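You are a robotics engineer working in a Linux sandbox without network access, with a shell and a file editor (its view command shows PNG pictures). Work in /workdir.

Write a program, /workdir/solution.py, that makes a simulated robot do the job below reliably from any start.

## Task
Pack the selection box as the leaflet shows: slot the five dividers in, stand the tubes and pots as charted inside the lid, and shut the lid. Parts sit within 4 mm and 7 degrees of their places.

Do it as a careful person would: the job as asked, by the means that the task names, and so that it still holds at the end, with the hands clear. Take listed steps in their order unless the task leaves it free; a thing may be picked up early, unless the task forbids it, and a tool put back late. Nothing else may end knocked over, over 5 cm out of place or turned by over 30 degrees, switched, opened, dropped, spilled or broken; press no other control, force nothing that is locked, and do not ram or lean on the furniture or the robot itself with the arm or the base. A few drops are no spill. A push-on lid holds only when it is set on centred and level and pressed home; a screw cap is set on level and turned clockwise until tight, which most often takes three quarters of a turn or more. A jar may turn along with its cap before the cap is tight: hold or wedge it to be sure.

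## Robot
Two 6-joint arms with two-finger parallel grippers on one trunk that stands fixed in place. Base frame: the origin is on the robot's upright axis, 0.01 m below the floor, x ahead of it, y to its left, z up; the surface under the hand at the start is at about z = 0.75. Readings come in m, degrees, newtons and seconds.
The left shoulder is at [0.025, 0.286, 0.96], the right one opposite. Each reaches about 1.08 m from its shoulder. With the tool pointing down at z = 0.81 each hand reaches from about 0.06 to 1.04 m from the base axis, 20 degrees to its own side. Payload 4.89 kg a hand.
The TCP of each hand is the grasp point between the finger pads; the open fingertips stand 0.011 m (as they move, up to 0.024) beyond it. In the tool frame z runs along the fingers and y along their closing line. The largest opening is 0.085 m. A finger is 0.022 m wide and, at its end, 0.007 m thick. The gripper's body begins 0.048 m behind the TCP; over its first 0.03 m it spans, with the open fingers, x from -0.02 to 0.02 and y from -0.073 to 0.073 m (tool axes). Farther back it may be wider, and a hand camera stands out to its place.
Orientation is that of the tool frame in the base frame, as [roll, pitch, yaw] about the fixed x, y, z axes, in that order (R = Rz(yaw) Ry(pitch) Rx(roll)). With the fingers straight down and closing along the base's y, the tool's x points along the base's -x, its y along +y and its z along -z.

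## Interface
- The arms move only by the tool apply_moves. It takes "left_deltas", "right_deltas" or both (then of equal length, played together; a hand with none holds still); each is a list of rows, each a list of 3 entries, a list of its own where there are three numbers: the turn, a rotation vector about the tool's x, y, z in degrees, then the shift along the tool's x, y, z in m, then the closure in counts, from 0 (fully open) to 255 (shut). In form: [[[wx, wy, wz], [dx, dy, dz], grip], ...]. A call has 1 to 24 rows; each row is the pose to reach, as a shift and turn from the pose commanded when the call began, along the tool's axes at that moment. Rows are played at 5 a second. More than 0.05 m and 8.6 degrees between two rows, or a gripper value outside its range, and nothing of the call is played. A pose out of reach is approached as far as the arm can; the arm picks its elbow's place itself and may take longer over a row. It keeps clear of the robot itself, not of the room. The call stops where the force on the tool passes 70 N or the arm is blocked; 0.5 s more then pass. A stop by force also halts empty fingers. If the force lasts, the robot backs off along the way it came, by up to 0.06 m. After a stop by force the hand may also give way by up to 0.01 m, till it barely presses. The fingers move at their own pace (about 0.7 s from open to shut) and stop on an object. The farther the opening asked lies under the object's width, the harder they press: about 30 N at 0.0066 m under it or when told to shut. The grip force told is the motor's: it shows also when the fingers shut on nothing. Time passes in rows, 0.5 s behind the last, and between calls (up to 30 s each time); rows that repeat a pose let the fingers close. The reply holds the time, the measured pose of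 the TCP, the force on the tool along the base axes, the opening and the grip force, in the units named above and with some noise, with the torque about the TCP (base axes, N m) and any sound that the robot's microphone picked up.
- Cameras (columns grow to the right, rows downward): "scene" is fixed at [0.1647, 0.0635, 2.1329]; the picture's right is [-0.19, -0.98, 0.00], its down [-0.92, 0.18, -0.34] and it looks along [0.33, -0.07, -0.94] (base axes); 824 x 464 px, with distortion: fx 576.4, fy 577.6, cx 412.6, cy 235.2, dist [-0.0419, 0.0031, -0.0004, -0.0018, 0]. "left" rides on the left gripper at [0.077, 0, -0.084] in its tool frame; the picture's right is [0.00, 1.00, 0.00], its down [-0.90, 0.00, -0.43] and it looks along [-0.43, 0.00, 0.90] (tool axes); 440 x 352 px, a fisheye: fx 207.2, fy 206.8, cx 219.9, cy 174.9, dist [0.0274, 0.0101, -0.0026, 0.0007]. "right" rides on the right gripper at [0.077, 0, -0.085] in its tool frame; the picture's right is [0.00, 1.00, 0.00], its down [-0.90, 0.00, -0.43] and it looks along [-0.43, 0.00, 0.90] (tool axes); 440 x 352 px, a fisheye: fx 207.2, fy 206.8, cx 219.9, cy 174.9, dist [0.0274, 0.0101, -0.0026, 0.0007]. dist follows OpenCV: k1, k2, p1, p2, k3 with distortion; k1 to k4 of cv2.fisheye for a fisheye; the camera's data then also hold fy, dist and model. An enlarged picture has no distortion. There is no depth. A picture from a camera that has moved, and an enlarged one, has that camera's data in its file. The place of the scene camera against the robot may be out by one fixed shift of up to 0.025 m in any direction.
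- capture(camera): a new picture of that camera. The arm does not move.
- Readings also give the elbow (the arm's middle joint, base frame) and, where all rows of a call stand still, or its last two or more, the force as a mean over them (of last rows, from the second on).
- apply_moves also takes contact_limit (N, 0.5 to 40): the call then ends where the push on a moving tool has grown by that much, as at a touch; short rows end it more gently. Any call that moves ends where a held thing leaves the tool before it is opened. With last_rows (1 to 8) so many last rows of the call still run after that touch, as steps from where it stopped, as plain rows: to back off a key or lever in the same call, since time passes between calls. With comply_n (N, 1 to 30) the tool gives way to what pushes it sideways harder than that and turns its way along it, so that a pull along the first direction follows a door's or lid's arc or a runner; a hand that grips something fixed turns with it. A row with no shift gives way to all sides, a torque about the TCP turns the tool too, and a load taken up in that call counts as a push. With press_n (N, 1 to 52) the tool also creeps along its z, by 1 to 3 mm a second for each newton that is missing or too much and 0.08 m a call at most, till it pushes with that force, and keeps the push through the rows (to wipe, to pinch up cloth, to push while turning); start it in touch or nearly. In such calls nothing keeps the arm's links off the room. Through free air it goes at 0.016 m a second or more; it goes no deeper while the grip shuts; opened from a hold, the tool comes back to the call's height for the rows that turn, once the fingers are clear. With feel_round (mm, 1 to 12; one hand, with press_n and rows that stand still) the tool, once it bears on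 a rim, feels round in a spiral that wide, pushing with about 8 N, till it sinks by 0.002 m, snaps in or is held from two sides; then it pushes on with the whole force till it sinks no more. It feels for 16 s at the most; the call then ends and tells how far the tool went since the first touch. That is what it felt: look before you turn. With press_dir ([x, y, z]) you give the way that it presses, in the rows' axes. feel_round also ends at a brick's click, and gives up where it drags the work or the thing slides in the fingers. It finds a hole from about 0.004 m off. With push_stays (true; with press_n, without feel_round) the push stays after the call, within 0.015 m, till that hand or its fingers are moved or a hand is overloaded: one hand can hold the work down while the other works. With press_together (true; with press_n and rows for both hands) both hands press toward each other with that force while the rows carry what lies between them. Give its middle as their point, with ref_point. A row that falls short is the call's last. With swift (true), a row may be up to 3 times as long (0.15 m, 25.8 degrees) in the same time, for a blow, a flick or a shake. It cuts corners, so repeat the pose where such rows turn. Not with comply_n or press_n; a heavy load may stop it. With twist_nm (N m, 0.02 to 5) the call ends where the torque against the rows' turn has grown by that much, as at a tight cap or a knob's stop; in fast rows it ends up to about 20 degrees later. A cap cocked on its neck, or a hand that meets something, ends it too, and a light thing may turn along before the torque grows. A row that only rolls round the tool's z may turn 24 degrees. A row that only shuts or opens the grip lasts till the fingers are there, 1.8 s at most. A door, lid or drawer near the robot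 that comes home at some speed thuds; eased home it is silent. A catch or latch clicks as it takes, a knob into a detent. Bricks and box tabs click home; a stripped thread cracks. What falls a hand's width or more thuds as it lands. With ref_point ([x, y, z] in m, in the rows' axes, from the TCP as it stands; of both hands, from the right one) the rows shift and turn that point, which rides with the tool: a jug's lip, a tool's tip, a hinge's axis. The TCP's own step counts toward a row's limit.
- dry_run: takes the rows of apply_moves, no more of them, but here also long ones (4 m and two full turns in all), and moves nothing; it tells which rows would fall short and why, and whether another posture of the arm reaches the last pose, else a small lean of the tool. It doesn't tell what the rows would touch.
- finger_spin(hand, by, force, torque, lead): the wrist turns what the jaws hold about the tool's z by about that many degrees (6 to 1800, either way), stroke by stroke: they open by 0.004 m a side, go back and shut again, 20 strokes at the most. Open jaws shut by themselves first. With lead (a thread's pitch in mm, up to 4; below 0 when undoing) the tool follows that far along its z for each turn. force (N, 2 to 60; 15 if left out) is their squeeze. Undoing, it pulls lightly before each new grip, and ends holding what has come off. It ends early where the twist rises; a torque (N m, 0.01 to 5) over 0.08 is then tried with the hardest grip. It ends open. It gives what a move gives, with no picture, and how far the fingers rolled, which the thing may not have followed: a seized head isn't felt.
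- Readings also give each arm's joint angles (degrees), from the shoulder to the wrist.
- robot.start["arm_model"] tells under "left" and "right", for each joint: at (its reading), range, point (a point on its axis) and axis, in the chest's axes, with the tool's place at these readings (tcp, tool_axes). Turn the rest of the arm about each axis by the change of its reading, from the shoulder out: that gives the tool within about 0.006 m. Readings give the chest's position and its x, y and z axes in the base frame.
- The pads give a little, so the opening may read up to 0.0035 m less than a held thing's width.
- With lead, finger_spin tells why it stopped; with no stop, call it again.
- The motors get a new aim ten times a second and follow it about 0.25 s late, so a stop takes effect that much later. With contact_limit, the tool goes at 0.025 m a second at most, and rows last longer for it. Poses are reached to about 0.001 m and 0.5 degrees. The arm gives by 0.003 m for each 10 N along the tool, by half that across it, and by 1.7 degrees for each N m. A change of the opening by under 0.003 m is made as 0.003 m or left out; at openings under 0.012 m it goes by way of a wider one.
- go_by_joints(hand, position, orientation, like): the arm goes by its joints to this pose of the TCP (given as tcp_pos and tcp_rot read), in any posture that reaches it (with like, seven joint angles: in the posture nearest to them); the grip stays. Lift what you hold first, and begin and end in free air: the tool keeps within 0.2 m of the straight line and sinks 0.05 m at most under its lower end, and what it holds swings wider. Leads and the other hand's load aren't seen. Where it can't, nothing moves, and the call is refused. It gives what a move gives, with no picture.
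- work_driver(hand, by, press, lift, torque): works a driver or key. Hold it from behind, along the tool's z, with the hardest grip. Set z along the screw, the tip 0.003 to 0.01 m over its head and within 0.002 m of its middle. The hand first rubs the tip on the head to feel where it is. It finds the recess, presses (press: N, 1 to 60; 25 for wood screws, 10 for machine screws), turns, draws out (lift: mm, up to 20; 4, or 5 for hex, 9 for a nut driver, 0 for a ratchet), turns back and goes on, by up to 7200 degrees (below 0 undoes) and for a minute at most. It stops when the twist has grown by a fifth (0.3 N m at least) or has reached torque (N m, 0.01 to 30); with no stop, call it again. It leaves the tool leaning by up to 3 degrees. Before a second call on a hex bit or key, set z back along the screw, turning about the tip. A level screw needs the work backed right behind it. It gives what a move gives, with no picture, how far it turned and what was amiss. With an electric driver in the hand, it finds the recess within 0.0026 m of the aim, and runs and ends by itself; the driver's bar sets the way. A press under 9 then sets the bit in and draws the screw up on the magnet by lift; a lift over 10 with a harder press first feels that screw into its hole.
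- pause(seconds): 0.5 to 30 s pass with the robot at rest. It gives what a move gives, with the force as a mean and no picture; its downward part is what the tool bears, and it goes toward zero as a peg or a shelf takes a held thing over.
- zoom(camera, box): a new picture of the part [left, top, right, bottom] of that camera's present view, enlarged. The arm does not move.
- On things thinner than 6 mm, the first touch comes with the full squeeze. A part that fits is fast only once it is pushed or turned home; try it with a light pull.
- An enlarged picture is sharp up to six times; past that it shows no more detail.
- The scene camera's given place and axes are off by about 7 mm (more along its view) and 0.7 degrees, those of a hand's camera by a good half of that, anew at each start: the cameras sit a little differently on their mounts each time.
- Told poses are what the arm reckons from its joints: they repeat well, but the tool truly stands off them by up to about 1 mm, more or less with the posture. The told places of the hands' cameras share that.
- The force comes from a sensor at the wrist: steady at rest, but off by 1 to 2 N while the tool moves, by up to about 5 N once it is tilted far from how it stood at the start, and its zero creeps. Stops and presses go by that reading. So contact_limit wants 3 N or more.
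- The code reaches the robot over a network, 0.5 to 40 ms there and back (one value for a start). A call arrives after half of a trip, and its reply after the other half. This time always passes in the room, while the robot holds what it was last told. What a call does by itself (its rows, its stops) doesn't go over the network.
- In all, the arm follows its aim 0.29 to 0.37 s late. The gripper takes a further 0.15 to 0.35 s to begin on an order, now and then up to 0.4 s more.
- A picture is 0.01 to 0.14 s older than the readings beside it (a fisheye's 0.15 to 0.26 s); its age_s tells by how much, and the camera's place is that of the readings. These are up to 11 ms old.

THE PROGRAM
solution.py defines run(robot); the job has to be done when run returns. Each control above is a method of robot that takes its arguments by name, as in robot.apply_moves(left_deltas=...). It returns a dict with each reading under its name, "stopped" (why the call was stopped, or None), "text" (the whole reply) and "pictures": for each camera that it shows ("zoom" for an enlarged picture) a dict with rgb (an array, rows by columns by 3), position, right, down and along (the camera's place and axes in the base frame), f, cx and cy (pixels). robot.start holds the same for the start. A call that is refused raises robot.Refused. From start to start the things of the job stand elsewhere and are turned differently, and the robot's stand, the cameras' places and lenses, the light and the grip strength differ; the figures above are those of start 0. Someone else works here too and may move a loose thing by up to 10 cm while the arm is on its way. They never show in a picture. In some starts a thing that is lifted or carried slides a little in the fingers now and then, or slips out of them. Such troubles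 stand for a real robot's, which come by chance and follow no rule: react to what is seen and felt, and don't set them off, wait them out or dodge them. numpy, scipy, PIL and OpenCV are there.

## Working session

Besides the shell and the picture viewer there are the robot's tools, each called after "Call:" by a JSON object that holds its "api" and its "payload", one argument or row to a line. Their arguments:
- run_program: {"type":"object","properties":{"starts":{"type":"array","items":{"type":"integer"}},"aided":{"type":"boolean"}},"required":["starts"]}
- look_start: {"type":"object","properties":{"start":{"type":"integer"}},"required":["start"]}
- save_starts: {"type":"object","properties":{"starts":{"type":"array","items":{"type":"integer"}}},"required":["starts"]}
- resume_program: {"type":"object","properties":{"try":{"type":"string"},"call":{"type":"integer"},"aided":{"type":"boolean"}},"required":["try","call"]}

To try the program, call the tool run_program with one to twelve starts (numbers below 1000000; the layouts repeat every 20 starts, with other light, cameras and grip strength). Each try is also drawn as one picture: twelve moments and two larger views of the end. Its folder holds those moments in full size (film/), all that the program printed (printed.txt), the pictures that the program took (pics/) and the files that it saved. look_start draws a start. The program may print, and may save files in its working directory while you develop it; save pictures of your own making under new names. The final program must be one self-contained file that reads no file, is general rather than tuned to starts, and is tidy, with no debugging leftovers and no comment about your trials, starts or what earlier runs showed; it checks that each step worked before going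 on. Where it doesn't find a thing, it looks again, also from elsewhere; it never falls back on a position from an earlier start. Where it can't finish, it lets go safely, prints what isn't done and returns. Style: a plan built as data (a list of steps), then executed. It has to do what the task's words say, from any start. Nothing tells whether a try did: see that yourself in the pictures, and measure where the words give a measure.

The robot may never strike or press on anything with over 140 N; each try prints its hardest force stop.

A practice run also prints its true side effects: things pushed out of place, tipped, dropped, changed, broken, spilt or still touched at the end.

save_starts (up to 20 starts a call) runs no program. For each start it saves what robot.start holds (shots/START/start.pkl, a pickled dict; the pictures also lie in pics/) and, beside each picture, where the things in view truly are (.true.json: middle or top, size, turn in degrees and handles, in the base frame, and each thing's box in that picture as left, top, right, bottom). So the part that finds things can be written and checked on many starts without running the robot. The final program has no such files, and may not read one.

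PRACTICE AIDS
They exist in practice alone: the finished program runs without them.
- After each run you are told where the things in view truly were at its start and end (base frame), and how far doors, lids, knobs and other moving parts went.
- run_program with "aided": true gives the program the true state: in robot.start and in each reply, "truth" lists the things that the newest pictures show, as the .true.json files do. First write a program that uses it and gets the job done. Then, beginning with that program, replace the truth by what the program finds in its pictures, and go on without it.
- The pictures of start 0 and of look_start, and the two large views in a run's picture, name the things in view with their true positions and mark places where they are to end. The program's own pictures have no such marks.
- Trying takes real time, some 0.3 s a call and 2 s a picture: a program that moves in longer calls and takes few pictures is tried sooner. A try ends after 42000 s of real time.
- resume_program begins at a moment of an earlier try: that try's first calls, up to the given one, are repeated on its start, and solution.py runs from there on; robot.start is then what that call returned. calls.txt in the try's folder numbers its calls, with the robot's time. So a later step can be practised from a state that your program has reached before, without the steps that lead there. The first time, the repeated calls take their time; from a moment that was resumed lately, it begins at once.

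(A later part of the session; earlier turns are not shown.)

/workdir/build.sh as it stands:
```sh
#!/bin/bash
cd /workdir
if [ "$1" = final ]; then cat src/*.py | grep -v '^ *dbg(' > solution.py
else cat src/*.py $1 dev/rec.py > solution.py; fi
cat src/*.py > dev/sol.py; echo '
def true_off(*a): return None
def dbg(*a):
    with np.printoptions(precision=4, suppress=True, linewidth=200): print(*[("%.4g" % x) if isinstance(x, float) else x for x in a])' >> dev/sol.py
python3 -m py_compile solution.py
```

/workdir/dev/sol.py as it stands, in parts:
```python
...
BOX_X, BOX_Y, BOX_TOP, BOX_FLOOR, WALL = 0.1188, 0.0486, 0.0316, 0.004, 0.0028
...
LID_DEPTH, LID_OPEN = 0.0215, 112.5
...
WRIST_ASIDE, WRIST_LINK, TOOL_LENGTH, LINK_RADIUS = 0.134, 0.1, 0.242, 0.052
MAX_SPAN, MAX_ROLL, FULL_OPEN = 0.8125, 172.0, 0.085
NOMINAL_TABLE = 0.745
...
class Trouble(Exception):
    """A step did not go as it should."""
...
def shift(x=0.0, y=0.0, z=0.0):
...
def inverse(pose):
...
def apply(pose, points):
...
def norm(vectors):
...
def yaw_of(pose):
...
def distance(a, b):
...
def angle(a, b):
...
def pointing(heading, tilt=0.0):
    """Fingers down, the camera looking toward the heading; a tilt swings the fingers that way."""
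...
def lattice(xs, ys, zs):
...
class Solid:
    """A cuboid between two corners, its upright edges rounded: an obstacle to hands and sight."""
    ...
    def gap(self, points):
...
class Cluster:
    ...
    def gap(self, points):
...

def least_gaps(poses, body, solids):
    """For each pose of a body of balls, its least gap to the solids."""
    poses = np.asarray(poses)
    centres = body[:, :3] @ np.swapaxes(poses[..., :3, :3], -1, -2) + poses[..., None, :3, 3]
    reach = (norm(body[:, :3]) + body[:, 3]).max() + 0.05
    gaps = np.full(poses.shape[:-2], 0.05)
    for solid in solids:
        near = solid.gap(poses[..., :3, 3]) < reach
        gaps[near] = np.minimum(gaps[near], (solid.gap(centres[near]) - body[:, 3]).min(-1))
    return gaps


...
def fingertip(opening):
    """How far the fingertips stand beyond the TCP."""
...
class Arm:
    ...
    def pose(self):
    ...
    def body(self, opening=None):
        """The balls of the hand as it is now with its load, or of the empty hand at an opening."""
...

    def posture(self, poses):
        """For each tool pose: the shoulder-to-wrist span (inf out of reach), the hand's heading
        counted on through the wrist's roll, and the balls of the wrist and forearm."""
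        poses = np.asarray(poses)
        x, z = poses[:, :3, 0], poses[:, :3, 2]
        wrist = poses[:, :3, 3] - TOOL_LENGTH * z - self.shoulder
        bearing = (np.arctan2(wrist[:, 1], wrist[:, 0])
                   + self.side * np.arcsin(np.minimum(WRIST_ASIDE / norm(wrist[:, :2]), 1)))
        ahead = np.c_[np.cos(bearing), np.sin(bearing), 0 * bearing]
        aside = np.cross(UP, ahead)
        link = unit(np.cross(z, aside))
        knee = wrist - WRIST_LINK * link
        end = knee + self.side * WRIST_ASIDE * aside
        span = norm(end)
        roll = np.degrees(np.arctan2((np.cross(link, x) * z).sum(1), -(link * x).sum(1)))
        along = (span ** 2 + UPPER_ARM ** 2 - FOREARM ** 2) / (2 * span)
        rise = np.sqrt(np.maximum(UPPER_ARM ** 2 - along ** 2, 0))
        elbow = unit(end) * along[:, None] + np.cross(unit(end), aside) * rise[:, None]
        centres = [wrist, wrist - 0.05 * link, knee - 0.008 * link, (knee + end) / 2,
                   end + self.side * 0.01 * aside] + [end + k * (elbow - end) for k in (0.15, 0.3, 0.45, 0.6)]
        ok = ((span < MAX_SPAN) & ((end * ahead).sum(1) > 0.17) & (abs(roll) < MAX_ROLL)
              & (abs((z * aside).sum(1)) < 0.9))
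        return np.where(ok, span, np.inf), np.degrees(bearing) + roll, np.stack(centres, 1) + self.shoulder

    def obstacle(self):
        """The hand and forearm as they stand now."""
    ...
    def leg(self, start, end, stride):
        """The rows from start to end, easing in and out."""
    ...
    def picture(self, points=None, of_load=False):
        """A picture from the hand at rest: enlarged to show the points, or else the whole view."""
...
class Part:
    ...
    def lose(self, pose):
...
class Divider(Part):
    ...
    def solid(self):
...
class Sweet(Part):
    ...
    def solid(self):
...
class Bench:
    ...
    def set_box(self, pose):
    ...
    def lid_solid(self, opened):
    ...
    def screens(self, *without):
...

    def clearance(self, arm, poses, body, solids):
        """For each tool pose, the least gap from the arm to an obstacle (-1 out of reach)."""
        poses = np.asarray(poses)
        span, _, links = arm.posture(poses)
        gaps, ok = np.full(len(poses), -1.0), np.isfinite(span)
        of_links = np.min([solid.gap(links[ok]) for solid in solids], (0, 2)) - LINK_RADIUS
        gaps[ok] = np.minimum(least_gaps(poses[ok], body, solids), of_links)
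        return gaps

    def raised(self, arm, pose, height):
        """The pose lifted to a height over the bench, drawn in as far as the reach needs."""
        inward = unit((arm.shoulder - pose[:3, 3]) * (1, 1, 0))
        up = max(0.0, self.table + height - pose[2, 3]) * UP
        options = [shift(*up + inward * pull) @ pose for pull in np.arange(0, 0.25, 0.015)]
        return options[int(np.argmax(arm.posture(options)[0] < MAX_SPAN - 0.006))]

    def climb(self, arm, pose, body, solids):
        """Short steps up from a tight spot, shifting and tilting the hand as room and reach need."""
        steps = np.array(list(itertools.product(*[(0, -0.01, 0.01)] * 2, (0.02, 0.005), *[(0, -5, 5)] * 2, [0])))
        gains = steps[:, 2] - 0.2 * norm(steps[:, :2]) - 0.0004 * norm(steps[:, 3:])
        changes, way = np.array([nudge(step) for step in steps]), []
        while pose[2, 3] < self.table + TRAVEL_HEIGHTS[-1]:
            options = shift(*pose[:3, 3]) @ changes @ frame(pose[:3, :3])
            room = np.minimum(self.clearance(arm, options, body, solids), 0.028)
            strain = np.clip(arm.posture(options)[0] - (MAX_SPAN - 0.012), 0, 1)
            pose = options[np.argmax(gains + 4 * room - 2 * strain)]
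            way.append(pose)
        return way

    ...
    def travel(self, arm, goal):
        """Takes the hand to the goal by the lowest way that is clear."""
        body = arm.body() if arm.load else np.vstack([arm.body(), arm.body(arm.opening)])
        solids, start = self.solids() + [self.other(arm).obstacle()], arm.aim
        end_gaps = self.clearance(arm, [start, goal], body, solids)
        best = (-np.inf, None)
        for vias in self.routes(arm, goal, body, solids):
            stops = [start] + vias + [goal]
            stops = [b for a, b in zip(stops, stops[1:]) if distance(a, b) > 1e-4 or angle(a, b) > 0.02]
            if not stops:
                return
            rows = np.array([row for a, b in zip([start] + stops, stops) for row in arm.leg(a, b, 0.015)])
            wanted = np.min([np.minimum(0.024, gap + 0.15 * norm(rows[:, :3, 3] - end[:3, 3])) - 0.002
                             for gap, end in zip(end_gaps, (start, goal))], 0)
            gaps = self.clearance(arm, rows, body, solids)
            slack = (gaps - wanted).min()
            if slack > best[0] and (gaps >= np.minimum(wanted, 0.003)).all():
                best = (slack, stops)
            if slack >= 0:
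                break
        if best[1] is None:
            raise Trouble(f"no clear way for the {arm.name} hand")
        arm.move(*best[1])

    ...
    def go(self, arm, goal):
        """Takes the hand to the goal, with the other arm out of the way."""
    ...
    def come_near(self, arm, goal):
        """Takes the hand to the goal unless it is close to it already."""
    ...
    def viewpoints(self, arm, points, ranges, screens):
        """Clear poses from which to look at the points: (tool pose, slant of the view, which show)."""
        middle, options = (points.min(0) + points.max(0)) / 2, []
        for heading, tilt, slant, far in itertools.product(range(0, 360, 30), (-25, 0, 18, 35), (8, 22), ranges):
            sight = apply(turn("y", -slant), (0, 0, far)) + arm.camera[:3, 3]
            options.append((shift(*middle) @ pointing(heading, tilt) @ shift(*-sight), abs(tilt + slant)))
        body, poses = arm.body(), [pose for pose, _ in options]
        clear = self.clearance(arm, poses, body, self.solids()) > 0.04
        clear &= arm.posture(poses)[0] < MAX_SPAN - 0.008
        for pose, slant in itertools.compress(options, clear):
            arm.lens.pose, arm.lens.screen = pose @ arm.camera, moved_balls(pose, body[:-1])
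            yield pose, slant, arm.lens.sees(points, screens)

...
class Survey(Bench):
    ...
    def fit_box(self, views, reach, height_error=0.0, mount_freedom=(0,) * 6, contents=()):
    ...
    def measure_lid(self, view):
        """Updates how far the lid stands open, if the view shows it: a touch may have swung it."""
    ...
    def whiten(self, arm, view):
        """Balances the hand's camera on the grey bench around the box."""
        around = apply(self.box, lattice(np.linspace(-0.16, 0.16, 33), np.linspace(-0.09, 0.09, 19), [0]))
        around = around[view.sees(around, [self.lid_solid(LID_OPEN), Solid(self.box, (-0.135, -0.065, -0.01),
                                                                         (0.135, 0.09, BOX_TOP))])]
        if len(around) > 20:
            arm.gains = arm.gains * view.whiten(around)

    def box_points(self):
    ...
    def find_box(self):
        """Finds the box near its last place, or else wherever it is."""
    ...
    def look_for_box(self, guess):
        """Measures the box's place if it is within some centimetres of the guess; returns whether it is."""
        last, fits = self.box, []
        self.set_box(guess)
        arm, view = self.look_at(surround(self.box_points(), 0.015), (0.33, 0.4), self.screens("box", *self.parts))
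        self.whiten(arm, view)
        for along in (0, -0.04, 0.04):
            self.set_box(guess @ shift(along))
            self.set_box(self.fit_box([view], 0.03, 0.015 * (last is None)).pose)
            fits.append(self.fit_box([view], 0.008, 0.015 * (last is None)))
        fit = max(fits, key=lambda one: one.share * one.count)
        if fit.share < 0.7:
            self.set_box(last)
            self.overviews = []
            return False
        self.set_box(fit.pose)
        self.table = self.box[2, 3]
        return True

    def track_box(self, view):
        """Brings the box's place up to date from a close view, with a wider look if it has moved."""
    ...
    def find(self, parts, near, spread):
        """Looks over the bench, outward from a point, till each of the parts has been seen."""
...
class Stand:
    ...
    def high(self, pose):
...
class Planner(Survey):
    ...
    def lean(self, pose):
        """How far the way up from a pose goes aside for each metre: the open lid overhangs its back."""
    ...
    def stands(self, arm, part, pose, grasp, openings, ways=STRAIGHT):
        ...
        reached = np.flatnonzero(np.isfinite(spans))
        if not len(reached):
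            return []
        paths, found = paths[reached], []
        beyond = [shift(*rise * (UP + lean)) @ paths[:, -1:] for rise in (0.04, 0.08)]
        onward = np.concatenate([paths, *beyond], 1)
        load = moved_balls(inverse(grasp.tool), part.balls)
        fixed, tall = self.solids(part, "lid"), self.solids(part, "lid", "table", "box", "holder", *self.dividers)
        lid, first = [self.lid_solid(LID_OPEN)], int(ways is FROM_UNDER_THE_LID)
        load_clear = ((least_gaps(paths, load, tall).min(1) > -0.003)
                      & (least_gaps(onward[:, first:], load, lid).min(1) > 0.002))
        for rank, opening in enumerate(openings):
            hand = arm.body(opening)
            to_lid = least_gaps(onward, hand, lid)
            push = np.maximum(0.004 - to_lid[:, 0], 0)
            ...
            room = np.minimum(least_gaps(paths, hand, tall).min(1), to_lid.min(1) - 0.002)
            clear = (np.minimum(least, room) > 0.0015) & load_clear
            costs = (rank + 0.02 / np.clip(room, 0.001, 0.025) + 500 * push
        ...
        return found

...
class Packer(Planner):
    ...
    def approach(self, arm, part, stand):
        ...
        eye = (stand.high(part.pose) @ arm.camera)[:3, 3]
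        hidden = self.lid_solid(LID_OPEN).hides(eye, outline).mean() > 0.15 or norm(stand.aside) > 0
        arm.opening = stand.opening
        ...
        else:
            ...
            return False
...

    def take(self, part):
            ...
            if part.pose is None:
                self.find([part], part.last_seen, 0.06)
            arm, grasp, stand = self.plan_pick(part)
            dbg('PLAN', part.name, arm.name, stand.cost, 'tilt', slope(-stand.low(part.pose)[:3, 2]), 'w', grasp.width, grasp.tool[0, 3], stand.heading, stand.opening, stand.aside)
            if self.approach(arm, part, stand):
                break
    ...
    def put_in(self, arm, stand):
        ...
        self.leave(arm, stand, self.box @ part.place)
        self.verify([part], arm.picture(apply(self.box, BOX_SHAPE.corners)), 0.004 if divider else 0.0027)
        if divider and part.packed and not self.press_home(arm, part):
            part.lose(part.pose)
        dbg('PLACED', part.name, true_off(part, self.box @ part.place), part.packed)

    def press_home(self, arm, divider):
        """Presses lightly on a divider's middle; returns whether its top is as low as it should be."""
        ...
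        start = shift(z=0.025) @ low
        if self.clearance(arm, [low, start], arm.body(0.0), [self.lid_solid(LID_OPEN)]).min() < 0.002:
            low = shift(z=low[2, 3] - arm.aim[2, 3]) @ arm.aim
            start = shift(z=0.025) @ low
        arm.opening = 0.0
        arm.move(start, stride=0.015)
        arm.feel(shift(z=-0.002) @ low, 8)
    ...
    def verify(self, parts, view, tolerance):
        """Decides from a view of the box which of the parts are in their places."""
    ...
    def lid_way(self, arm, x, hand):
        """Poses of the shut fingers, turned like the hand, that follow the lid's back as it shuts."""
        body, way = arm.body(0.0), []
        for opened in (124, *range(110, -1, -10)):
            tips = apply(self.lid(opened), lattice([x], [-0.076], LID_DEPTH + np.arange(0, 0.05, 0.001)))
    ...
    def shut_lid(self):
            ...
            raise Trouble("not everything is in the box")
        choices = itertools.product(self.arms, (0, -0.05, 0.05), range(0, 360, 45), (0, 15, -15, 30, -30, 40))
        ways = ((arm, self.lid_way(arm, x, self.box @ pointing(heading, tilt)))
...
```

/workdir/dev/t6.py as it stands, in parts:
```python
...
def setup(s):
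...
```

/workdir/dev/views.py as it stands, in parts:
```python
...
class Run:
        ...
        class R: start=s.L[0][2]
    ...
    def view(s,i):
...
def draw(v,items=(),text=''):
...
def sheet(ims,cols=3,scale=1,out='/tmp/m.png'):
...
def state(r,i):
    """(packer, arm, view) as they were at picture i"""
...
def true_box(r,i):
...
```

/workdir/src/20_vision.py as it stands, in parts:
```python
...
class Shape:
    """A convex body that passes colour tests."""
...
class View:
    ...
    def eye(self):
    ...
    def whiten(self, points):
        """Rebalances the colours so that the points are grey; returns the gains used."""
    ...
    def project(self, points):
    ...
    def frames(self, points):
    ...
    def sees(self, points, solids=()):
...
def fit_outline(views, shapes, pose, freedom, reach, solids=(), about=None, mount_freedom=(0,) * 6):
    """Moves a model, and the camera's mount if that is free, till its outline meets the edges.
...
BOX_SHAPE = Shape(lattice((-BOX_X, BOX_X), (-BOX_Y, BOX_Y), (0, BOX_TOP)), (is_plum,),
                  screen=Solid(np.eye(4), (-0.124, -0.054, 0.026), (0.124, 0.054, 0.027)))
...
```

```bash
cd /workdir && cat > /tmp/e.py <<'E'
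import sys; sys.path.insert(0,'dev'); from ed import *
sub(G,"0.8125, 172.0, 0.085","0.8125, 170.0, 0.085")
sub(A,'''    def posture(self, poses):
        """For each tool pose: the shoulder-to-wrist span (inf out of reach), the hand's heading
        counted on through the wrist's roll, and the balls of the wrist and forearm."""''','''    def posture(self, poses, utmost=False):
        """For each tool pose: the shoulder-to-wrist span (inf out of easy, or utmost, reach), the hand's
        heading counted on through the wrist's roll, and the balls of the wrist and forearm."""''')
sub(A,'''        ok = ((span < MAX_SPAN) & ((end * ahead).sum(1) > 0.17) & (abs(roll) < MAX_ROLL)
              & (abs((z * aside).sum(1)) < 0.9))''','''        ok = ((span < MAX_SPAN + 0.0025 * utmost) & (abs(roll) < MAX_ROLL + 4 * utmost)
              & ((end * ahead).sum(1) > 0.17 - 0.01 * utmost) & (abs((z * aside).sum(1)) < 0.9 + 0.02 * utmost))''')
sub(B,"    def clearance(",'''    def link_gaps(self, arm, poses, solids):
        links = arm.posture(poses)[2]
        return np.min([solid.gap(links) for solid in solids], (0, 2)) - LINK_RADIUS

    def gaps(self, arm, poses, body, solids):
        """For each tool pose, the least gap from the hand and arm to an obstacle."""
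        return np.minimum(least_gaps(poses, body, solids), self.link_gaps(arm, poses, solids))

    def clearance(self, arm, poses, body, solids, utmost=False):
        """The same gaps, with -1 for poses that are out of reach."""
        poses = np.asarray(poses)
        gaps, reached = np.full(len(poses), -1.0), np.isfinite(arm.posture(poses, utmost)[0])
        gaps[reached] = self.gaps(arm, poses[reached], body, solids)
        return gaps

''',upto="    def raised(")
sub(B,"arm.posture(options)[0] < MAX_SPAN - 0.006","arm.posture(options, True)[0] < MAX_SPAN - 0.006")
sub(B,"self.clearance(arm, options, body, solids), 0.028","self.gaps(arm, options, body, solids), 0.028")
sub(B,"np.clip(arm.posture(options)[0] -","np.clip(arm.posture(options, True)[0] -")
sub(B,"body, solids, utmost=False):","body, solids):")
sub(B,"arm.posture(poses, utmost)[0]","arm.posture(poses)[0]")
sub(B,"end_gaps = self.clearance(","end_gaps = self.gaps(")
sub(B,'''            wanted = np.min(''','''            if not np.isfinite(arm.posture(rows, True)[0][3:]).all():
                continue
            wanted = np.min(''')
sub(B,"gaps = self.clearance(arm, rows,","gaps = self.gaps(arm, rows,")
sub(K,"lid, first = [self.lid_solid(LID_OPEN)]","lid, first = [self.lid_solid(self.lid_angle)]")
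sub(K,'''        load_clear = ((least_gaps(paths, load, tall).min(1) > -0.003)
                      & (least_gaps(onward[:, first:], load, lid).min(1) > 0.002))
''','''        rest_clear = ((least_gaps(paths, load, tall).min(1) > -0.003)
                      & (least_gaps(onward[:, first:], load, lid).min(1) > 0.002)
                      & (self.link_gaps(arm, paths[:, 0], lid) > 0.005))
''')
sub(K,"& load_clear","& rest_clear")
sub(K,"hidden = self.lid_solid(LID_OPEN)","hidden = self.lid_solid(self.lid_angle)")
sub(S,"[self.lid_solid(LID_OPEN), Solid(self.box, (-0.135, -0.065, -0.01),\n                                                                         (0.135, 0.09, BOX_TOP))])]","[self.lid_solid(self.lid_angle), shade])]")
sub(S,"        around = around[view.sees(","        shade = Solid(self.box, (-0.135, -0.065, -0.01), (0.135, 0.09, BOX_TOP))\n        around = around[view.sees(")
sub(S,'''        self.table = self.box[2, 3]
        return True
''','''        self.table = self.box[2, 3]
        self.measure_lid(view)
        return True
''')
sub(K,'''                self.find([part], part.last_seen, 0.06)
            arm, grasp''','''                self.find([part], part.last_seen, 0.06)
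            if self.lean(part.pose).any():
                self.find_box()
            arm, grasp''')
sub(K,'''        self.verify([part], arm.picture(apply(self.box, BOX_SHAPE.corners)), 0.004 if divider else 0.0027)
        if divider and part.packed and not self.press_home(arm, part):
            part.lose(part.pose)
''','''        self.verify([part], arm.picture(apply(self.box, BOX_SHAPE.corners)), 0.004 if divider else 0.0027)
        if divider and part.packed:
            self.come_near(arm, stand.high(self.box @ part.place))
            if not self.press_home(arm, part):
                part.lose(part.pose)
''')
sub(K,"arm.body(0.0), [self.lid_solid(LID_OPEN)])","arm.body(0.0), [self.lid_solid(self.lid_angle)])")
sub(K,"for opened in (124, *range(110, -1, -10)):","for opened in np.linspace(self.lid_angle + 12, 0, 13):")
sub(K,'''        choices = itertools.product(self.arms, (0, -0.05''','''        choices = list(itertools.product(self.arms, (0, -0.05, 0.05), range(0, 360, 45), (0, 15, -15, 30, -30, 40)))
        for force in (8, 20, 40):
            self.look_for_box(self.box)
            ways = ((arm, self.lid_way(arm, x, self.box @ pointing(heading, tilt)))
                    for arm, x, heading, tilt in sorted(choices, key=awkwardness))
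            arm, way = next((one for one in ways if one[1]), (None, None))
            if arm is None:
                raise Trouble("no hand can get behind the lid")
            rows = [row for a, b in zip(way, way[1:-1]) for row in arm.leg(a, b, 0.01)]
''',upto="            arm.opening = 0.0\n            self.go(arm, way[0])")
E
python3 /tmp/e.py && ./build.sh && cat dev/t6.py && python3 dev/calls.py runs/013_start108 76 92 long divider; grep mount runs/013_start108/log.txt
```

```text
import sys,pickle,time; sys.path[:0]=['dev','.']
from sol import *
import sol
from truth import truth
sol.dbg=lambda *a:None
class R: pass
def setup(s):
    r=R(); r.start=pickle.load(open(f'shots/{s}/start.pkl','rb')); p=Packer(r); T=truth(s)
    b=[t for t in T if t['name']=='selection box'][0]; p.table=b['foot_top_z'][0]; p.box=shift(*b['centre'][:2],p.table)@turn('z',b['yaw'])
    l=[t for t in T if t['name']=='long divider'][0]; p.holder=shift(*l['centre'][:2],p.table)@turn('z',l['yaw'])@shift(y=-LONG_SEAT)
    p.leaflet=p.search('leaflet', LEAFLET_PATTERN, range(-45, 46, 3), 0.45)
    for d,x in zip(p.dividers,p.seats()): d.pose=x
    for t in T:
        w=t['name'].split()
        if (w[-1],w[0]) in p.sweets and len(w)==3: p.sweets[w[-1],w[0]].pose=shift(*t['centre'][:2],p.table)
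    steps = [(p.dividers[0], shift(z=BOX_FLOOR))] + [(p.dividers[1 + i], shift((i - 1.5) * PITCH, 0, BOX_FLOOR) @ turn('z', 90)) for i in range(4)]
    steps += [(p.sweets['tube', c], shift((i - 2) * PITCH, PITCH / 2, BOX_FLOOR)) for i, c in enumerate('green purple red orange yellow'.split())]
    steps += [(p.sweets['pot', c], shift((i - 2) * PITCH, -PITCH / 2, BOX_FLOOR)) for i, c in enumerate(IS_COLOUR)]
    p.landmarks=np.array([x.pose[:2,3] for x in p.parts if x.pose is not None]+list(p.box_points()[:,:2]))
    for part,place in steps: part.place=place
    return p,steps
if __name__=='__main__':
  for s in (map(int,sys.argv[1:]) if sys.argv[1:] else range(20)):
    p,steps=setup(s); t=time.time(); o=[]
    for part,place in steps:
        if part.pose is None: o.append('?'); continue
        try:
            a,g,st=p.plan_pick(part); a.load,a.grasp,aim,a.aim=part,g,a.aim,st.high(part.pose)
            w=p.best_way_down(a,[p.box@place]); a.load=None; a.aim=aim
            o.append('%s%d:%.0f%s%s'%(a.name[0],round(slope(-st.low(part.pose)[:3,2])),st.cost,'+%.0f'%w[0].cost if w else 'RELAY','NUDGE' if norm(st.aside) else ''))
        except Trouble: o.append('--')
        part.pose=p.box@place
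    print(s,' '.join(o),'%.0fs'%(time.time()-t))
76 apply l 2  [278.4  -3.7  46.4] -157 0 [-0.1  0.1  0.6] 0.0025  [ 0.  0. 16.] [320.4  13.5  22. ] t0 y-104.0
     [76] gripped False 0.0007613 0.0025 25
77 apply l 6  [278.8  -3.6  96.6] -157 0 [-0.2 -0.2 -0.6] 0.0025  [ 0.  0. 16.] [321.   12.7  73. ] t0 y-105.0
78 apply l 11  [-45.1   1.4  93.2] 180 0 [0.5 0.1 0. ] 0.0025  [ 0.  0. 16.] [ 0.2  1.4 69. ] t0 y-128.0
79 pause l 0  [-45.1   1.4  93.2] 180 0 [ 0.6 -0.1  0. ] 0.0025  [ 0.  0. 16.] [ 0.2  1.4 69. ] t0 y-128.0
     [80] fit_box [ 1.1204 -1.6303  0.    ] 0.04503 0.9138 53
81 pause l 0  [-45.1   1.4  93.2] 180 0 [0.6 0.1 0.2] 0.0025  [ 0.  0. 16.] [ 0.2  1.4 69. ] t0 y-128.0
     [82] in_hand long divider [ 1.2856 -1.3441 -0.0287] 0.8987 0.729 78 was [ 0.   0.3 -1.4] tilt 0 TRUE [-1.3  1.7 -1.4] tilt 0
83 apply l 4 6 [-45.5  -0.2  82.8] 179 0 [0.3 0.3 0.4] 0.0025  [ 0.  0. 16.] [-0.2 -1.4 59. ] t0 y-128.0
84 pause l 0  [-45.5  -0.2  82.9] 179 0 [0.3 0.5 0.3] 0.0025  [ 0.  0. 16.] [-0.2 -1.4 59. ] t0 y-128.0
85 apply l 15 6 [-45.7  -0.9  48.2] 179 1 [0.7 0.3 1. ] 0.0025 STOP [ 0.  0. 16.] [-0.2 -1.4 29. ] t5 y-128.0
     [85] seat [ 0.3591 -0.4512  5.3719] 0.0025
86 apply l 2  [-45.6  -1.   47.5] 179 0 [ 0.7  0.  -0.2] 0.0127  [ 0.  0. 16.] [-0.2 -1.4 28. ] t5 y-128.0
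87 apply l 6  [-44.7  -0.6  98.1] 179 0 [-0.3  0.1 -0.4] 0.0127  [ 0.  0. 16.] [-0.2 -1.4 28. ] t5 y-128.0
88 pause l 0  [-44.7  -0.6  97.9] 179 0 [-0.3 -0.4 -0.1] 0.0127  [ 0.  0. 16.] [-0.2 -1.4 28. ] t5 y-128.0
     [89] fit_box [0.1123 0.1917 0.    ] -0.07094 0.8615 56
     [89] refit long divider [ 1.6823 -1.3011] 0.9583 138 TRUE [-1.5  1.3  7.7] tilt 5
90 apply l 6  [ 0.5 -1.2 83.2] 179 0 [-0.1  0.2 -0.3] 0.0  [ 0.  0. 16.] [-0.2 -1.4 28. ] t5 y-128.0
91 apply l 10 8 [ 1.  -1.8 67.4] 179 0 [-0.1  0.   1.8] 0.0 STOP [ 0.  0. 16.] [ 0.4 -2.2 28. ] t5 y-128.0
     [91] pressed 9.389
92 apply l 4  [ 1.1 -0.2 92.4] 179 0 [ 0.1 -0.1  0. ] 0.0  [ 0.  0. 16.] [-0.2 -1.4 28. ] t5 y-128.0
     [92] PLACED long divider [-1.5 -0.8  7.7] tilt 5 False
[24] mount [1.9213 3.998  5.6618] [-0.0928 -0.3564 -0.0129] box [0.7146 0.0847 0.744 ] 53.02
[41] mount [-0.8359 -1.3166  1.0237] [ 0.8231 -0.1962  0.9409] box [0.7144 0.0855 0.7463] 52.31
```

```bash
cd /workdir && cat > dev/t10.py <<'E'
from views import *
import os
np.set_printoptions(precision=1,suppress=True,linewidth=200)
sol.dbg=lambda *a:None; Z=[]
for d in sorted(glob.glob('runs/01[2-9]*/snap.pkl')):
    r=Run(os.path.dirname(d)); state(r,r.idx[0]); o=[]; fits=[]
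    if len(r.mount)<2 or d[5:17] in('012_start111','012_start113','012_start117'): continue
    for name in ('right','left'):
        I=[i for i,g in r.snap.items() if g['arm']==name and g['caller'][0]=='calibrate']; V=[]
        for i in I:
            p,a,v=state(r,i); p.whiten(a,v); V.append(v)
        f=p.fit_box(V,0.016,0.01,(0.004,)*3+(0.5,)*3); T=true_box(r,i)
        if len(sys.argv)>1:
            p.set_box(f.pose); f=p.fit_box(V,0.004,0.01,(0.004,)*3+(0.5,)*3)
        E=inverse(T)@f.pose; fits.append(E); o+=[E[:3,3]*1e3,'%.2f'%yaw_of(E),'%.2f'%f.share,f.count]
    D=inverse(fits[0])@fits[1]; Z.append((*D[:3,3]*1e3,yaw_of(D)*10)); print(d[5:17],*o)
print(np.sqrt(np.mean(np.square(Z),0)))
E
python3 dev/t10.py;  python3 dev/t10.py 2 | grep -E "108|^\["
```

```text
012_start105 [ 0.8  0.3 -0.7] -0.15 0.99 599 [0.6 0.4 0. ] -0.07 1.00 602
012_start115 [-0.6  0.7 -1.2] -0.26 0.97 660 [-0.3  0.2 -0.7] -0.06 0.99 624
012_start116 [ 1.6  0.7 -0.8] -0.25 0.96 402 [ 0.4  0.1 -0.2] -0.32 0.98 622
013_start100 [-0.4 -0.5  0.5] 0.51 0.99 771 [ 0.4 -0.4  0.7] 0.40 0.99 599
013_start101 [-0.4  0.6  0.1] -0.30 1.00 696 [-0.4  0.5  0.4] -0.06 1.00 690
013_start104 [1.  1.2 0.6] -0.54 1.00 737 [0.5 0.6 0.6] -0.36 0.99 789
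013_start108 [-0.5  0.1  0. ] -0.00 0.98 511 [0.1 0.8 2.3] -0.70 0.94 735
013_start109 [0.1 0.4 0.1] -0.29 1.00 475 [ 1.3 -0.2  0.2] -0.38 0.99 588
013_start111 [0.4 0.7 0.5] 0.22 0.98 456 [0.3 0.5 0.4] 0.20 0.97 582
013_start112 [-0.   0.7 -0.1] 0.09 1.00 691 [-0.2  1.   0.3] 0.04 0.97 750
013_start113 [ 0.4 -0.9  0.1] -0.56 0.98 703 [ 0.6 -0.3 -0.2] -0.14 0.97 551
013_start117 [ 0.5 -0.2  0.4] 0.21 0.99 720 [-0.4 -1.3  0.9] 0.34 0.98 753
013_start118 [-0.6  1.3  0.7] 0.05 0.99 697 [-0.4  1.6 -0.1] -0.01 0.99 653
013_start119 [0.2 0.3 0.6] 0.15 0.98 755 [0.5 0.1 0.9] 0.42 1.00 595
[0.6 0.5 0.7 2.5]
013_start108 [-0.5  0.3  0. ] -0.06 0.98 675 [0.1 0.8 2.3] -0.72 0.94 739
[0.6 0.5 0.8 2.6]
```

```bash
cd /workdir && cat > dev/t7.py <<'E'
from views import *
np.set_printoptions(precision=2,suppress=True,linewidth=200)
sol.dbg=lambda *a:None
for n,name in ((108,'left'),(108,'right'),(113,'right')):
  r=Run('runs/013_start%d'%n); state(r,r.idx[0]); ims=[]
  for i,g in r.snap.items():
    if g['arm']==name and g['caller'][0]=='calibrate':
        p,a,v=state(r,i); v.pose=v.pose@r.mount[name]; T=true_box(r,i); p.set_box(T); f=p.fit_box([v],.008,.01); E=inverse(T)@f.pose
        prev=a.pose; a.reading=r.L[i-2][2]; pic=list(r.L[i][2]['pictures'].values())[0]; cam=inverse(prev)@v.pose@inverse(r.mount[name])
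        print(i,E[:3,3]*1e3,'%.2f'%yaw_of(E),'%.2f'%f.share,f.count,prev[:3,3],prev[:3,2],r.L[i-1][2][name+'_joint angles'],'moved in pause %.2f %.2f'%(distance(prev,a.pose)*1e3,angle(prev,a.pose)),pic['age_s'])
        ims.append(draw(v,[(f.pose,[BOX_SHAPE],(0,255,0))]))
  print()
  if name=='left': sheet(ims,3,.8)
E
python3 dev/t7.py
```

```text
29 [0.61 0.78 1.38] -0.66 1.00 150 [0.69 0.12 0.95] [ 0.21 -0.37 -0.91] [7.1, 24.4, 0.0, 97.7, 137.9, 70.2, 129.6] moved in pause 0.77 0.14 0.181
32 [-0.17  0.48  3.04] -0.54 1.00 144 [0.68 0.01 0.95] [ 0.28  0.5  -0.82] [33.7, 40.9, 0.0, 67.7, 105.7, 125.0, 94.7] moved in pause 0.24 0.14 0.166
35 [0.16 0.92 2.22] -0.80 1.00 153 [0.76 0.11 0.95] [-0.37 -0.21 -0.91] [9.2, 51.7, 0.0, 41.8, 73.5, 74.5, 36.4] moved in pause 1.08 0.10 0.174
38 [-0.27  0.97  2.78] -0.76 1.00 159 [0.74 0.04 0.95] [-0.21  0.37 -0.91] [23.7, 61.6, 0.0, 22.8, 63.7, 104.6, -33.4] moved in pause 0.22 0.10 0.192
41 [0.03 0.72 2.19] -0.67 1.00 158 [0.68 0.06 0.95] [ 0.37  0.21 -0.91] [26.3, 30.0, 0.0, 88.5, 133.0, 110.3, -126.2] moved in pause 0.22 0.10 0.167

12 [-0.58  0.3   0.53] 0.05 0.99 158 [0.7  0.05 0.97] [-0. -0. -1.] [26.6, 44.6, 0.0, 52.3, 96.7, 90.0, 146.3] moved in pause 0.46 0.20 0.203
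15 [-0.52  0.24  0.45] -0.03 0.99 158 [0.75 0.04 0.95] [-0.2   0.37 -0.91] [17.6, 50.4, 0.0, 46.9, 92.0, 65.7, 76.9] moved in pause 0.17 0.10 0.211
18 [-0.22 -0.23 -0.5 ] 0.07 1.00 61 [0.65 0.05 0.96] [ 0.49  0.29 -0.82] [27.4, 28.8, 0.0, 97.2, 160.7, 88.3, -2.1] moved in pause 0.20 0.14 0.196
21 [-0.45  0.38  0.71] 0.02 0.99 159 [0.7  0.13 0.95] [ 0.22 -0.36 -0.91] [38.6, 57.9, 0.0, 33.3, 87.8, 114.8, -80.9] moved in pause 0.10 0.10 0.204
24 [-0.48  0.49 -0.85] -0.06 0.99 150 [0.76 0.02 0.96] [-0.29  0.5  -0.82] [13.0, 51.8, 0.0, 44.6, 84.9, 56.8, -110.4] moved in pause 0.00 0.10 0.189

10 [ 0.32 -0.91 -0.11] -0.51 1.00 160 [ 0.78 -0.29  0.94] [ 0.21  0.36 -0.91] [-8.0, 30.5, 0.0, 87.2, 127.6, 67.1, 113.9] moved in pause 0.51 0.10 0.234
13 [ 0.37 -1.12 -0.46] -0.63 0.98 85 [ 0.79 -0.24  0.97] [ 0.26 -0.15 -0.95] [7.4, 32.4, 0.0, 79.5, 126.2, 100.7, 36.2] moved in pause 0.20 0.12 0.226
16 [ 0.13 -0.82 -0.13] -0.50 1.00 160 [ 0.83 -0.21  0.94] [-0.21 -0.37 -0.91] [11.5, 63.0, 0.0, 21.7, 67.7, 108.7, -45.7] moved in pause 0.24 0.10 0.229
19 [ 0.87 -0.92 -0.4 ] -0.48 0.97 139 [ 0.81 -0.33  0.95] [ 0.    0.57 -0.82] [-13.9, 38.7, 0.0, 69.9, 99.1, 56.2, -106.6] moved in pause 0.41 0.09 0.219
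22 [ 0.55 -0.78 -0.18] -0.51 0.99 159 [ 0.76 -0.23  0.94] [ 0.36 -0.21 -0.91] [10.0, 30.7, 0.0, 89.5, 139.7, 105.5, -142.9] moved in pause 0.10 0.00 0.22
```

View /tmp/m.png

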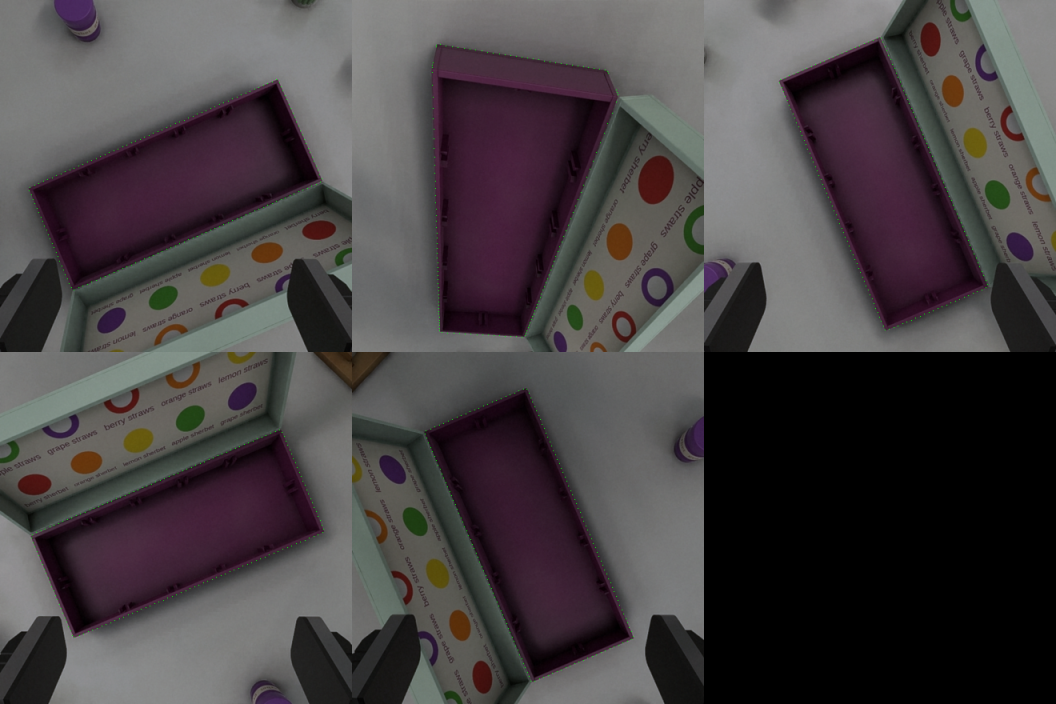

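```bash
cd /workdir && cat > dev/t7.py <<'E'
from t6 import *
np.set_printoptions(precision=2,suppress=True,linewidth=200)
def skew(v): return np.array([[0,-v[2],v[1]],[v[2],0,-v[0]],[-v[1],v[0],0]])
def Ad(T): R,t=T[:3,:3],T[:3,3]*1e3; return np.block([[R,skew(t)@R*math.pi/180],[np.zeros((3,3)),R]])
def quality(p,arm,used):
    H=np.diag(1/np.array([4,4,4,.5,.5,.5,50,50,10,5])**2); W=np.diag(1/np.array([.45,.45,.6,.5,.5,.08])**2)
    for pose in used:
        J=np.c_[Ad(inverse(p.box)@pose@arm.camera),-np.eye(6)[:,[0,1,2,5]]]; H+=J.T@W@J
    C=np.linalg.inv(H); A=Ad(shift(z=-.07)@arm.camera); return np.r_[np.sqrt(np.diag(A@C[:6,:6]@A.T))[[0,1,2,5]],C[8,8]**.5]
def pick(options,n,f,w):
    used=[]
    for _ in range(n): used.append(max(options,key=lambda o:w(o)+min([f(o[0],q[0]) for q in used],default=0)))
    return used
S={'old':(5,lambda a,b:angle(a,b)+60*norm(a[:3,2]-b[:3,2]),lambda o:150*(o[1]-o[2]/400)),
   'up100':(6,lambda a,b:angle(a,b)+100*norm(a[2,:3]-b[2,:3]),lambda o:150*o[1]),
   'up200':(6,lambda a,b:angle(a,b)+200*norm(a[2,:3]-b[2,:3]),lambda o:150*o[1]),
   'up200near':(6,lambda a,b:angle(a,b)+200*norm(a[2,:3]-b[2,:3]),lambda o:150*o[1]-200*o[3]),
   'up200near7':(7,lambda a,b:angle(a,b)+200*norm(a[2,:3]-b[2,:3]),lambda o:150*o[1]-200*o[3])}
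Q={k:[] for k in S}
for s in range(20):
    p,_=setup(s)
    for x in p.parts: x.pose=None
    p.holder=None
    for arm in p.arms:
        options=[(pose,seen.mean(),slant,distance(pose@arm.camera,p.box)) for pose,slant,seen in p.viewpoints(arm,p.box_points(),(.28,.36),p.screens('box')) if pose[2,3]>p.table+.1]
        for k,(n,f,w) in S.items():
            u=pick(options,n,f,w); Q[k].append(np.r_[quality(p,arm,[o[0] for o in u]),1-min(o[1] for o in u),max(o[2] for o in u),-min(o[0][2,3]-p.table for o in u)])
for k,q in Q.items(): print(k,np.mean(q,0),np.max(q,0))
E
python3 dev/t7.py
```

```text
old [ 0.5   0.29  0.49  0.21  0.52  0.   43.   -0.2 ] [ 0.54  0.34  0.8   0.25  0.74  0.07 43.   -0.19]
up100 [ 0.51  0.3   0.48  0.26  0.5   0.01 43.7  -0.19] [ 0.53  0.34  0.7   0.29  0.67  0.33 57.   -0.16]
up200 [ 0.5   0.3   0.51  0.26  0.53  0.04 43.7  -0.19] [ 0.53  0.33  0.7   0.29  0.67  0.33 57.   -0.16]
up200near [ 0.46  0.28  0.52  0.26  0.54  0.   56.65 -0.16] [ 0.48  0.29  0.78  0.28  0.72  0.   57.   -0.16]
up200near7 [ 0.43  0.26  0.47  0.24  0.49  0.01 56.65 -0.16] [ 0.45  0.27  0.6   0.27  0.57  0.33 57.   -0.16]
```

```bash
cd /workdir && cat > dev/t7.py <<'E'
from views import *
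import os
np.set_printoptions(precision=2,suppress=True,linewidth=200)
sol.dbg=lambda *a:None; R=[]; ims=[]
def is_finger(rgb): return (rgb.max(-1)<92)&(np.ptp(rgb,axis=-1)<14)
def pads(w): return [Shape(lattice((-.011,.011),(s*w/2,s*(w/2+.0065)),(fingertip(w)-.037,fingertip(w))),(is_finger,),(-1,fingertip(w)-.02)) for s in (1,-1)]
for d in sorted(glob.glob('runs/013*/snap.pkl')):
    r=Run(os.path.dirname(d)); state(r,r.idx[0])
    if len(r.mount)<2: continue
    for name in r.mount:
        rows=[]
        for i,g in r.snap.items():
            if g['arm']!=name or i>75: continue
            p,a,v=state(r,i); v.pose=v.pose@inverse(g['mount'])@r.mount[name]; v.screen=v.screen[:0]
            if a.width<.08 or not v.frames(apply(a.pose,lattice((-.011,.011),(-.049,.049),[.008]))).all(): continue
            sh=pads(.0852); f=fit_outline([v],sh,a.pose,(.003,.003,.003,0,0,1),.003); E=inverse(a.pose)@f.pose
            rows.append((*E[:3,3]*1e3,yaw_of(E),f.share,f.count,a.width*1e3))
            if len(ims)<4 and len(rows)==1:
                u=v.project(a.pose[:3,3]).astype(int); im=draw(v,[(f.pose,sh,(0,255,0))]); ims.append(cv2.resize(im[max(u[1]-70,0):u[1]+70],None,fx=1.5,fy=1.5))
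        if rows: print(d[9:17],name,len(rows),np.median(rows,0),np.std(rows,0)[:4]); R.append(np.median(rows,0))
print(np.mean(R,0),np.std(R,0)); sheet(ims,2)
E
python3 dev/t7.py
```

```text
start100 right 4 [ 0.32  0.55 -0.24 -0.09  0.57 90.5  85.1 ] [0.4  0.49 1.83 0.6 ]
start100 left 5 [ 0.64  0.01  0.77 -0.37  0.52 84.   85.1 ] [0.11 0.32 0.59 0.55]
start101 right 5 [-0.37  0.36 -0.17 -0.17  0.53 81.   85.2 ] [0.65 0.21 1.44 0.63]
start101 left 5 [ 0.09  0.45  1.04 -0.33  0.65 96.   85.2 ] [0.15 0.43 0.89 0.72]
start104 right 4 [-0.45  0.68  1.11  0.12  0.52 81.   85.3 ] [0.87 0.35 1.33 0.3 ]
start104 left 6 [-0.09  0.11  0.85 -0.04  0.6  89.5  85.3 ] [0.46 0.32 0.51 0.05]
start108 right 2 [  0.62   0.29   0.19   0.73   0.65 102.5   85.1 ] [0.12 0.21 0.86 0.68]
start108 left 9 [-1.18 -1.07 -1.68 -0.13  0.55 87.   85.1 ] [0.23 0.44 1.74 0.71]
start109 right 7 [ 0.16 -0.14 -1.98 -0.    0.61 75.   85.2 ] [0.57 0.43 0.73 0.52]
start109 left 2 [ 0.18  0.95 -0.77  1.37  0.61 97.5  85.2 ] [0.01 0.27 0.04 0.1 ]
start111 right 4 [ 0.15  0.44  1.12 -0.17  0.5  80.   85.1 ] [0.13 0.11 0.17 0.04]
start111 left 4 [ 0.37  0.22  0.92 -0.14  0.62 99.5  85.1 ] [0.09 0.13 0.23 0.05]
start112 right 2 [  0.4   -0.13   1.31   0.14   0.64 104.    85.1 ] [0.03 0.23 0.04 0.  ]
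start112 left 5 [  0.19   0.14   1.01   0.11   0.64 103.    85.1 ] [0.12 0.18 0.33 0.18]
start113 right 8 [-0.09 -0.18  1.84  0.43  0.5  76.   85.  ] [0.42 0.14 1.16 0.57]
start113 left 1 [-0.04 -0.42  0.83  0.1   0.51 82.   85.  ] [0. 0. 0. 0.]
start117 right 2 [-0.14  0.48 -0.52 -0.06  0.56 90.5  85.3 ] [0.   0.14 1.89 0.05]
start117 left 3 [ 0.79 -0.04  0.81 -0.28  0.64 99.   85.3 ] [0.16 0.13 0.06 0.02]
start118 right 2 [ 0.34 -0.6  -1.26 -0.59  0.6  93.   85.1 ] [0.08 0.68 0.85 0.76]
start118 left 4 [ 0.45  0.38  1.7   0.11  0.6  86.5  85.1 ] [0.12 0.57 0.65 0.66]
start119 right 4 [ 0.18  0.24  0.01  0.27  0.6  78.   85.1 ] [0.11 0.41 1.35 0.75]
start119 left 4 [ 0.48  0.49 -0.5  -0.09  0.57 93.   85.1 ] [0.2  0.07 1.67 0.05]
[ 0.14  0.15  0.29  0.04  0.58 89.48 85.15] [0.42 0.44 1.04 0.4  0.05 8.91 0.09]
```

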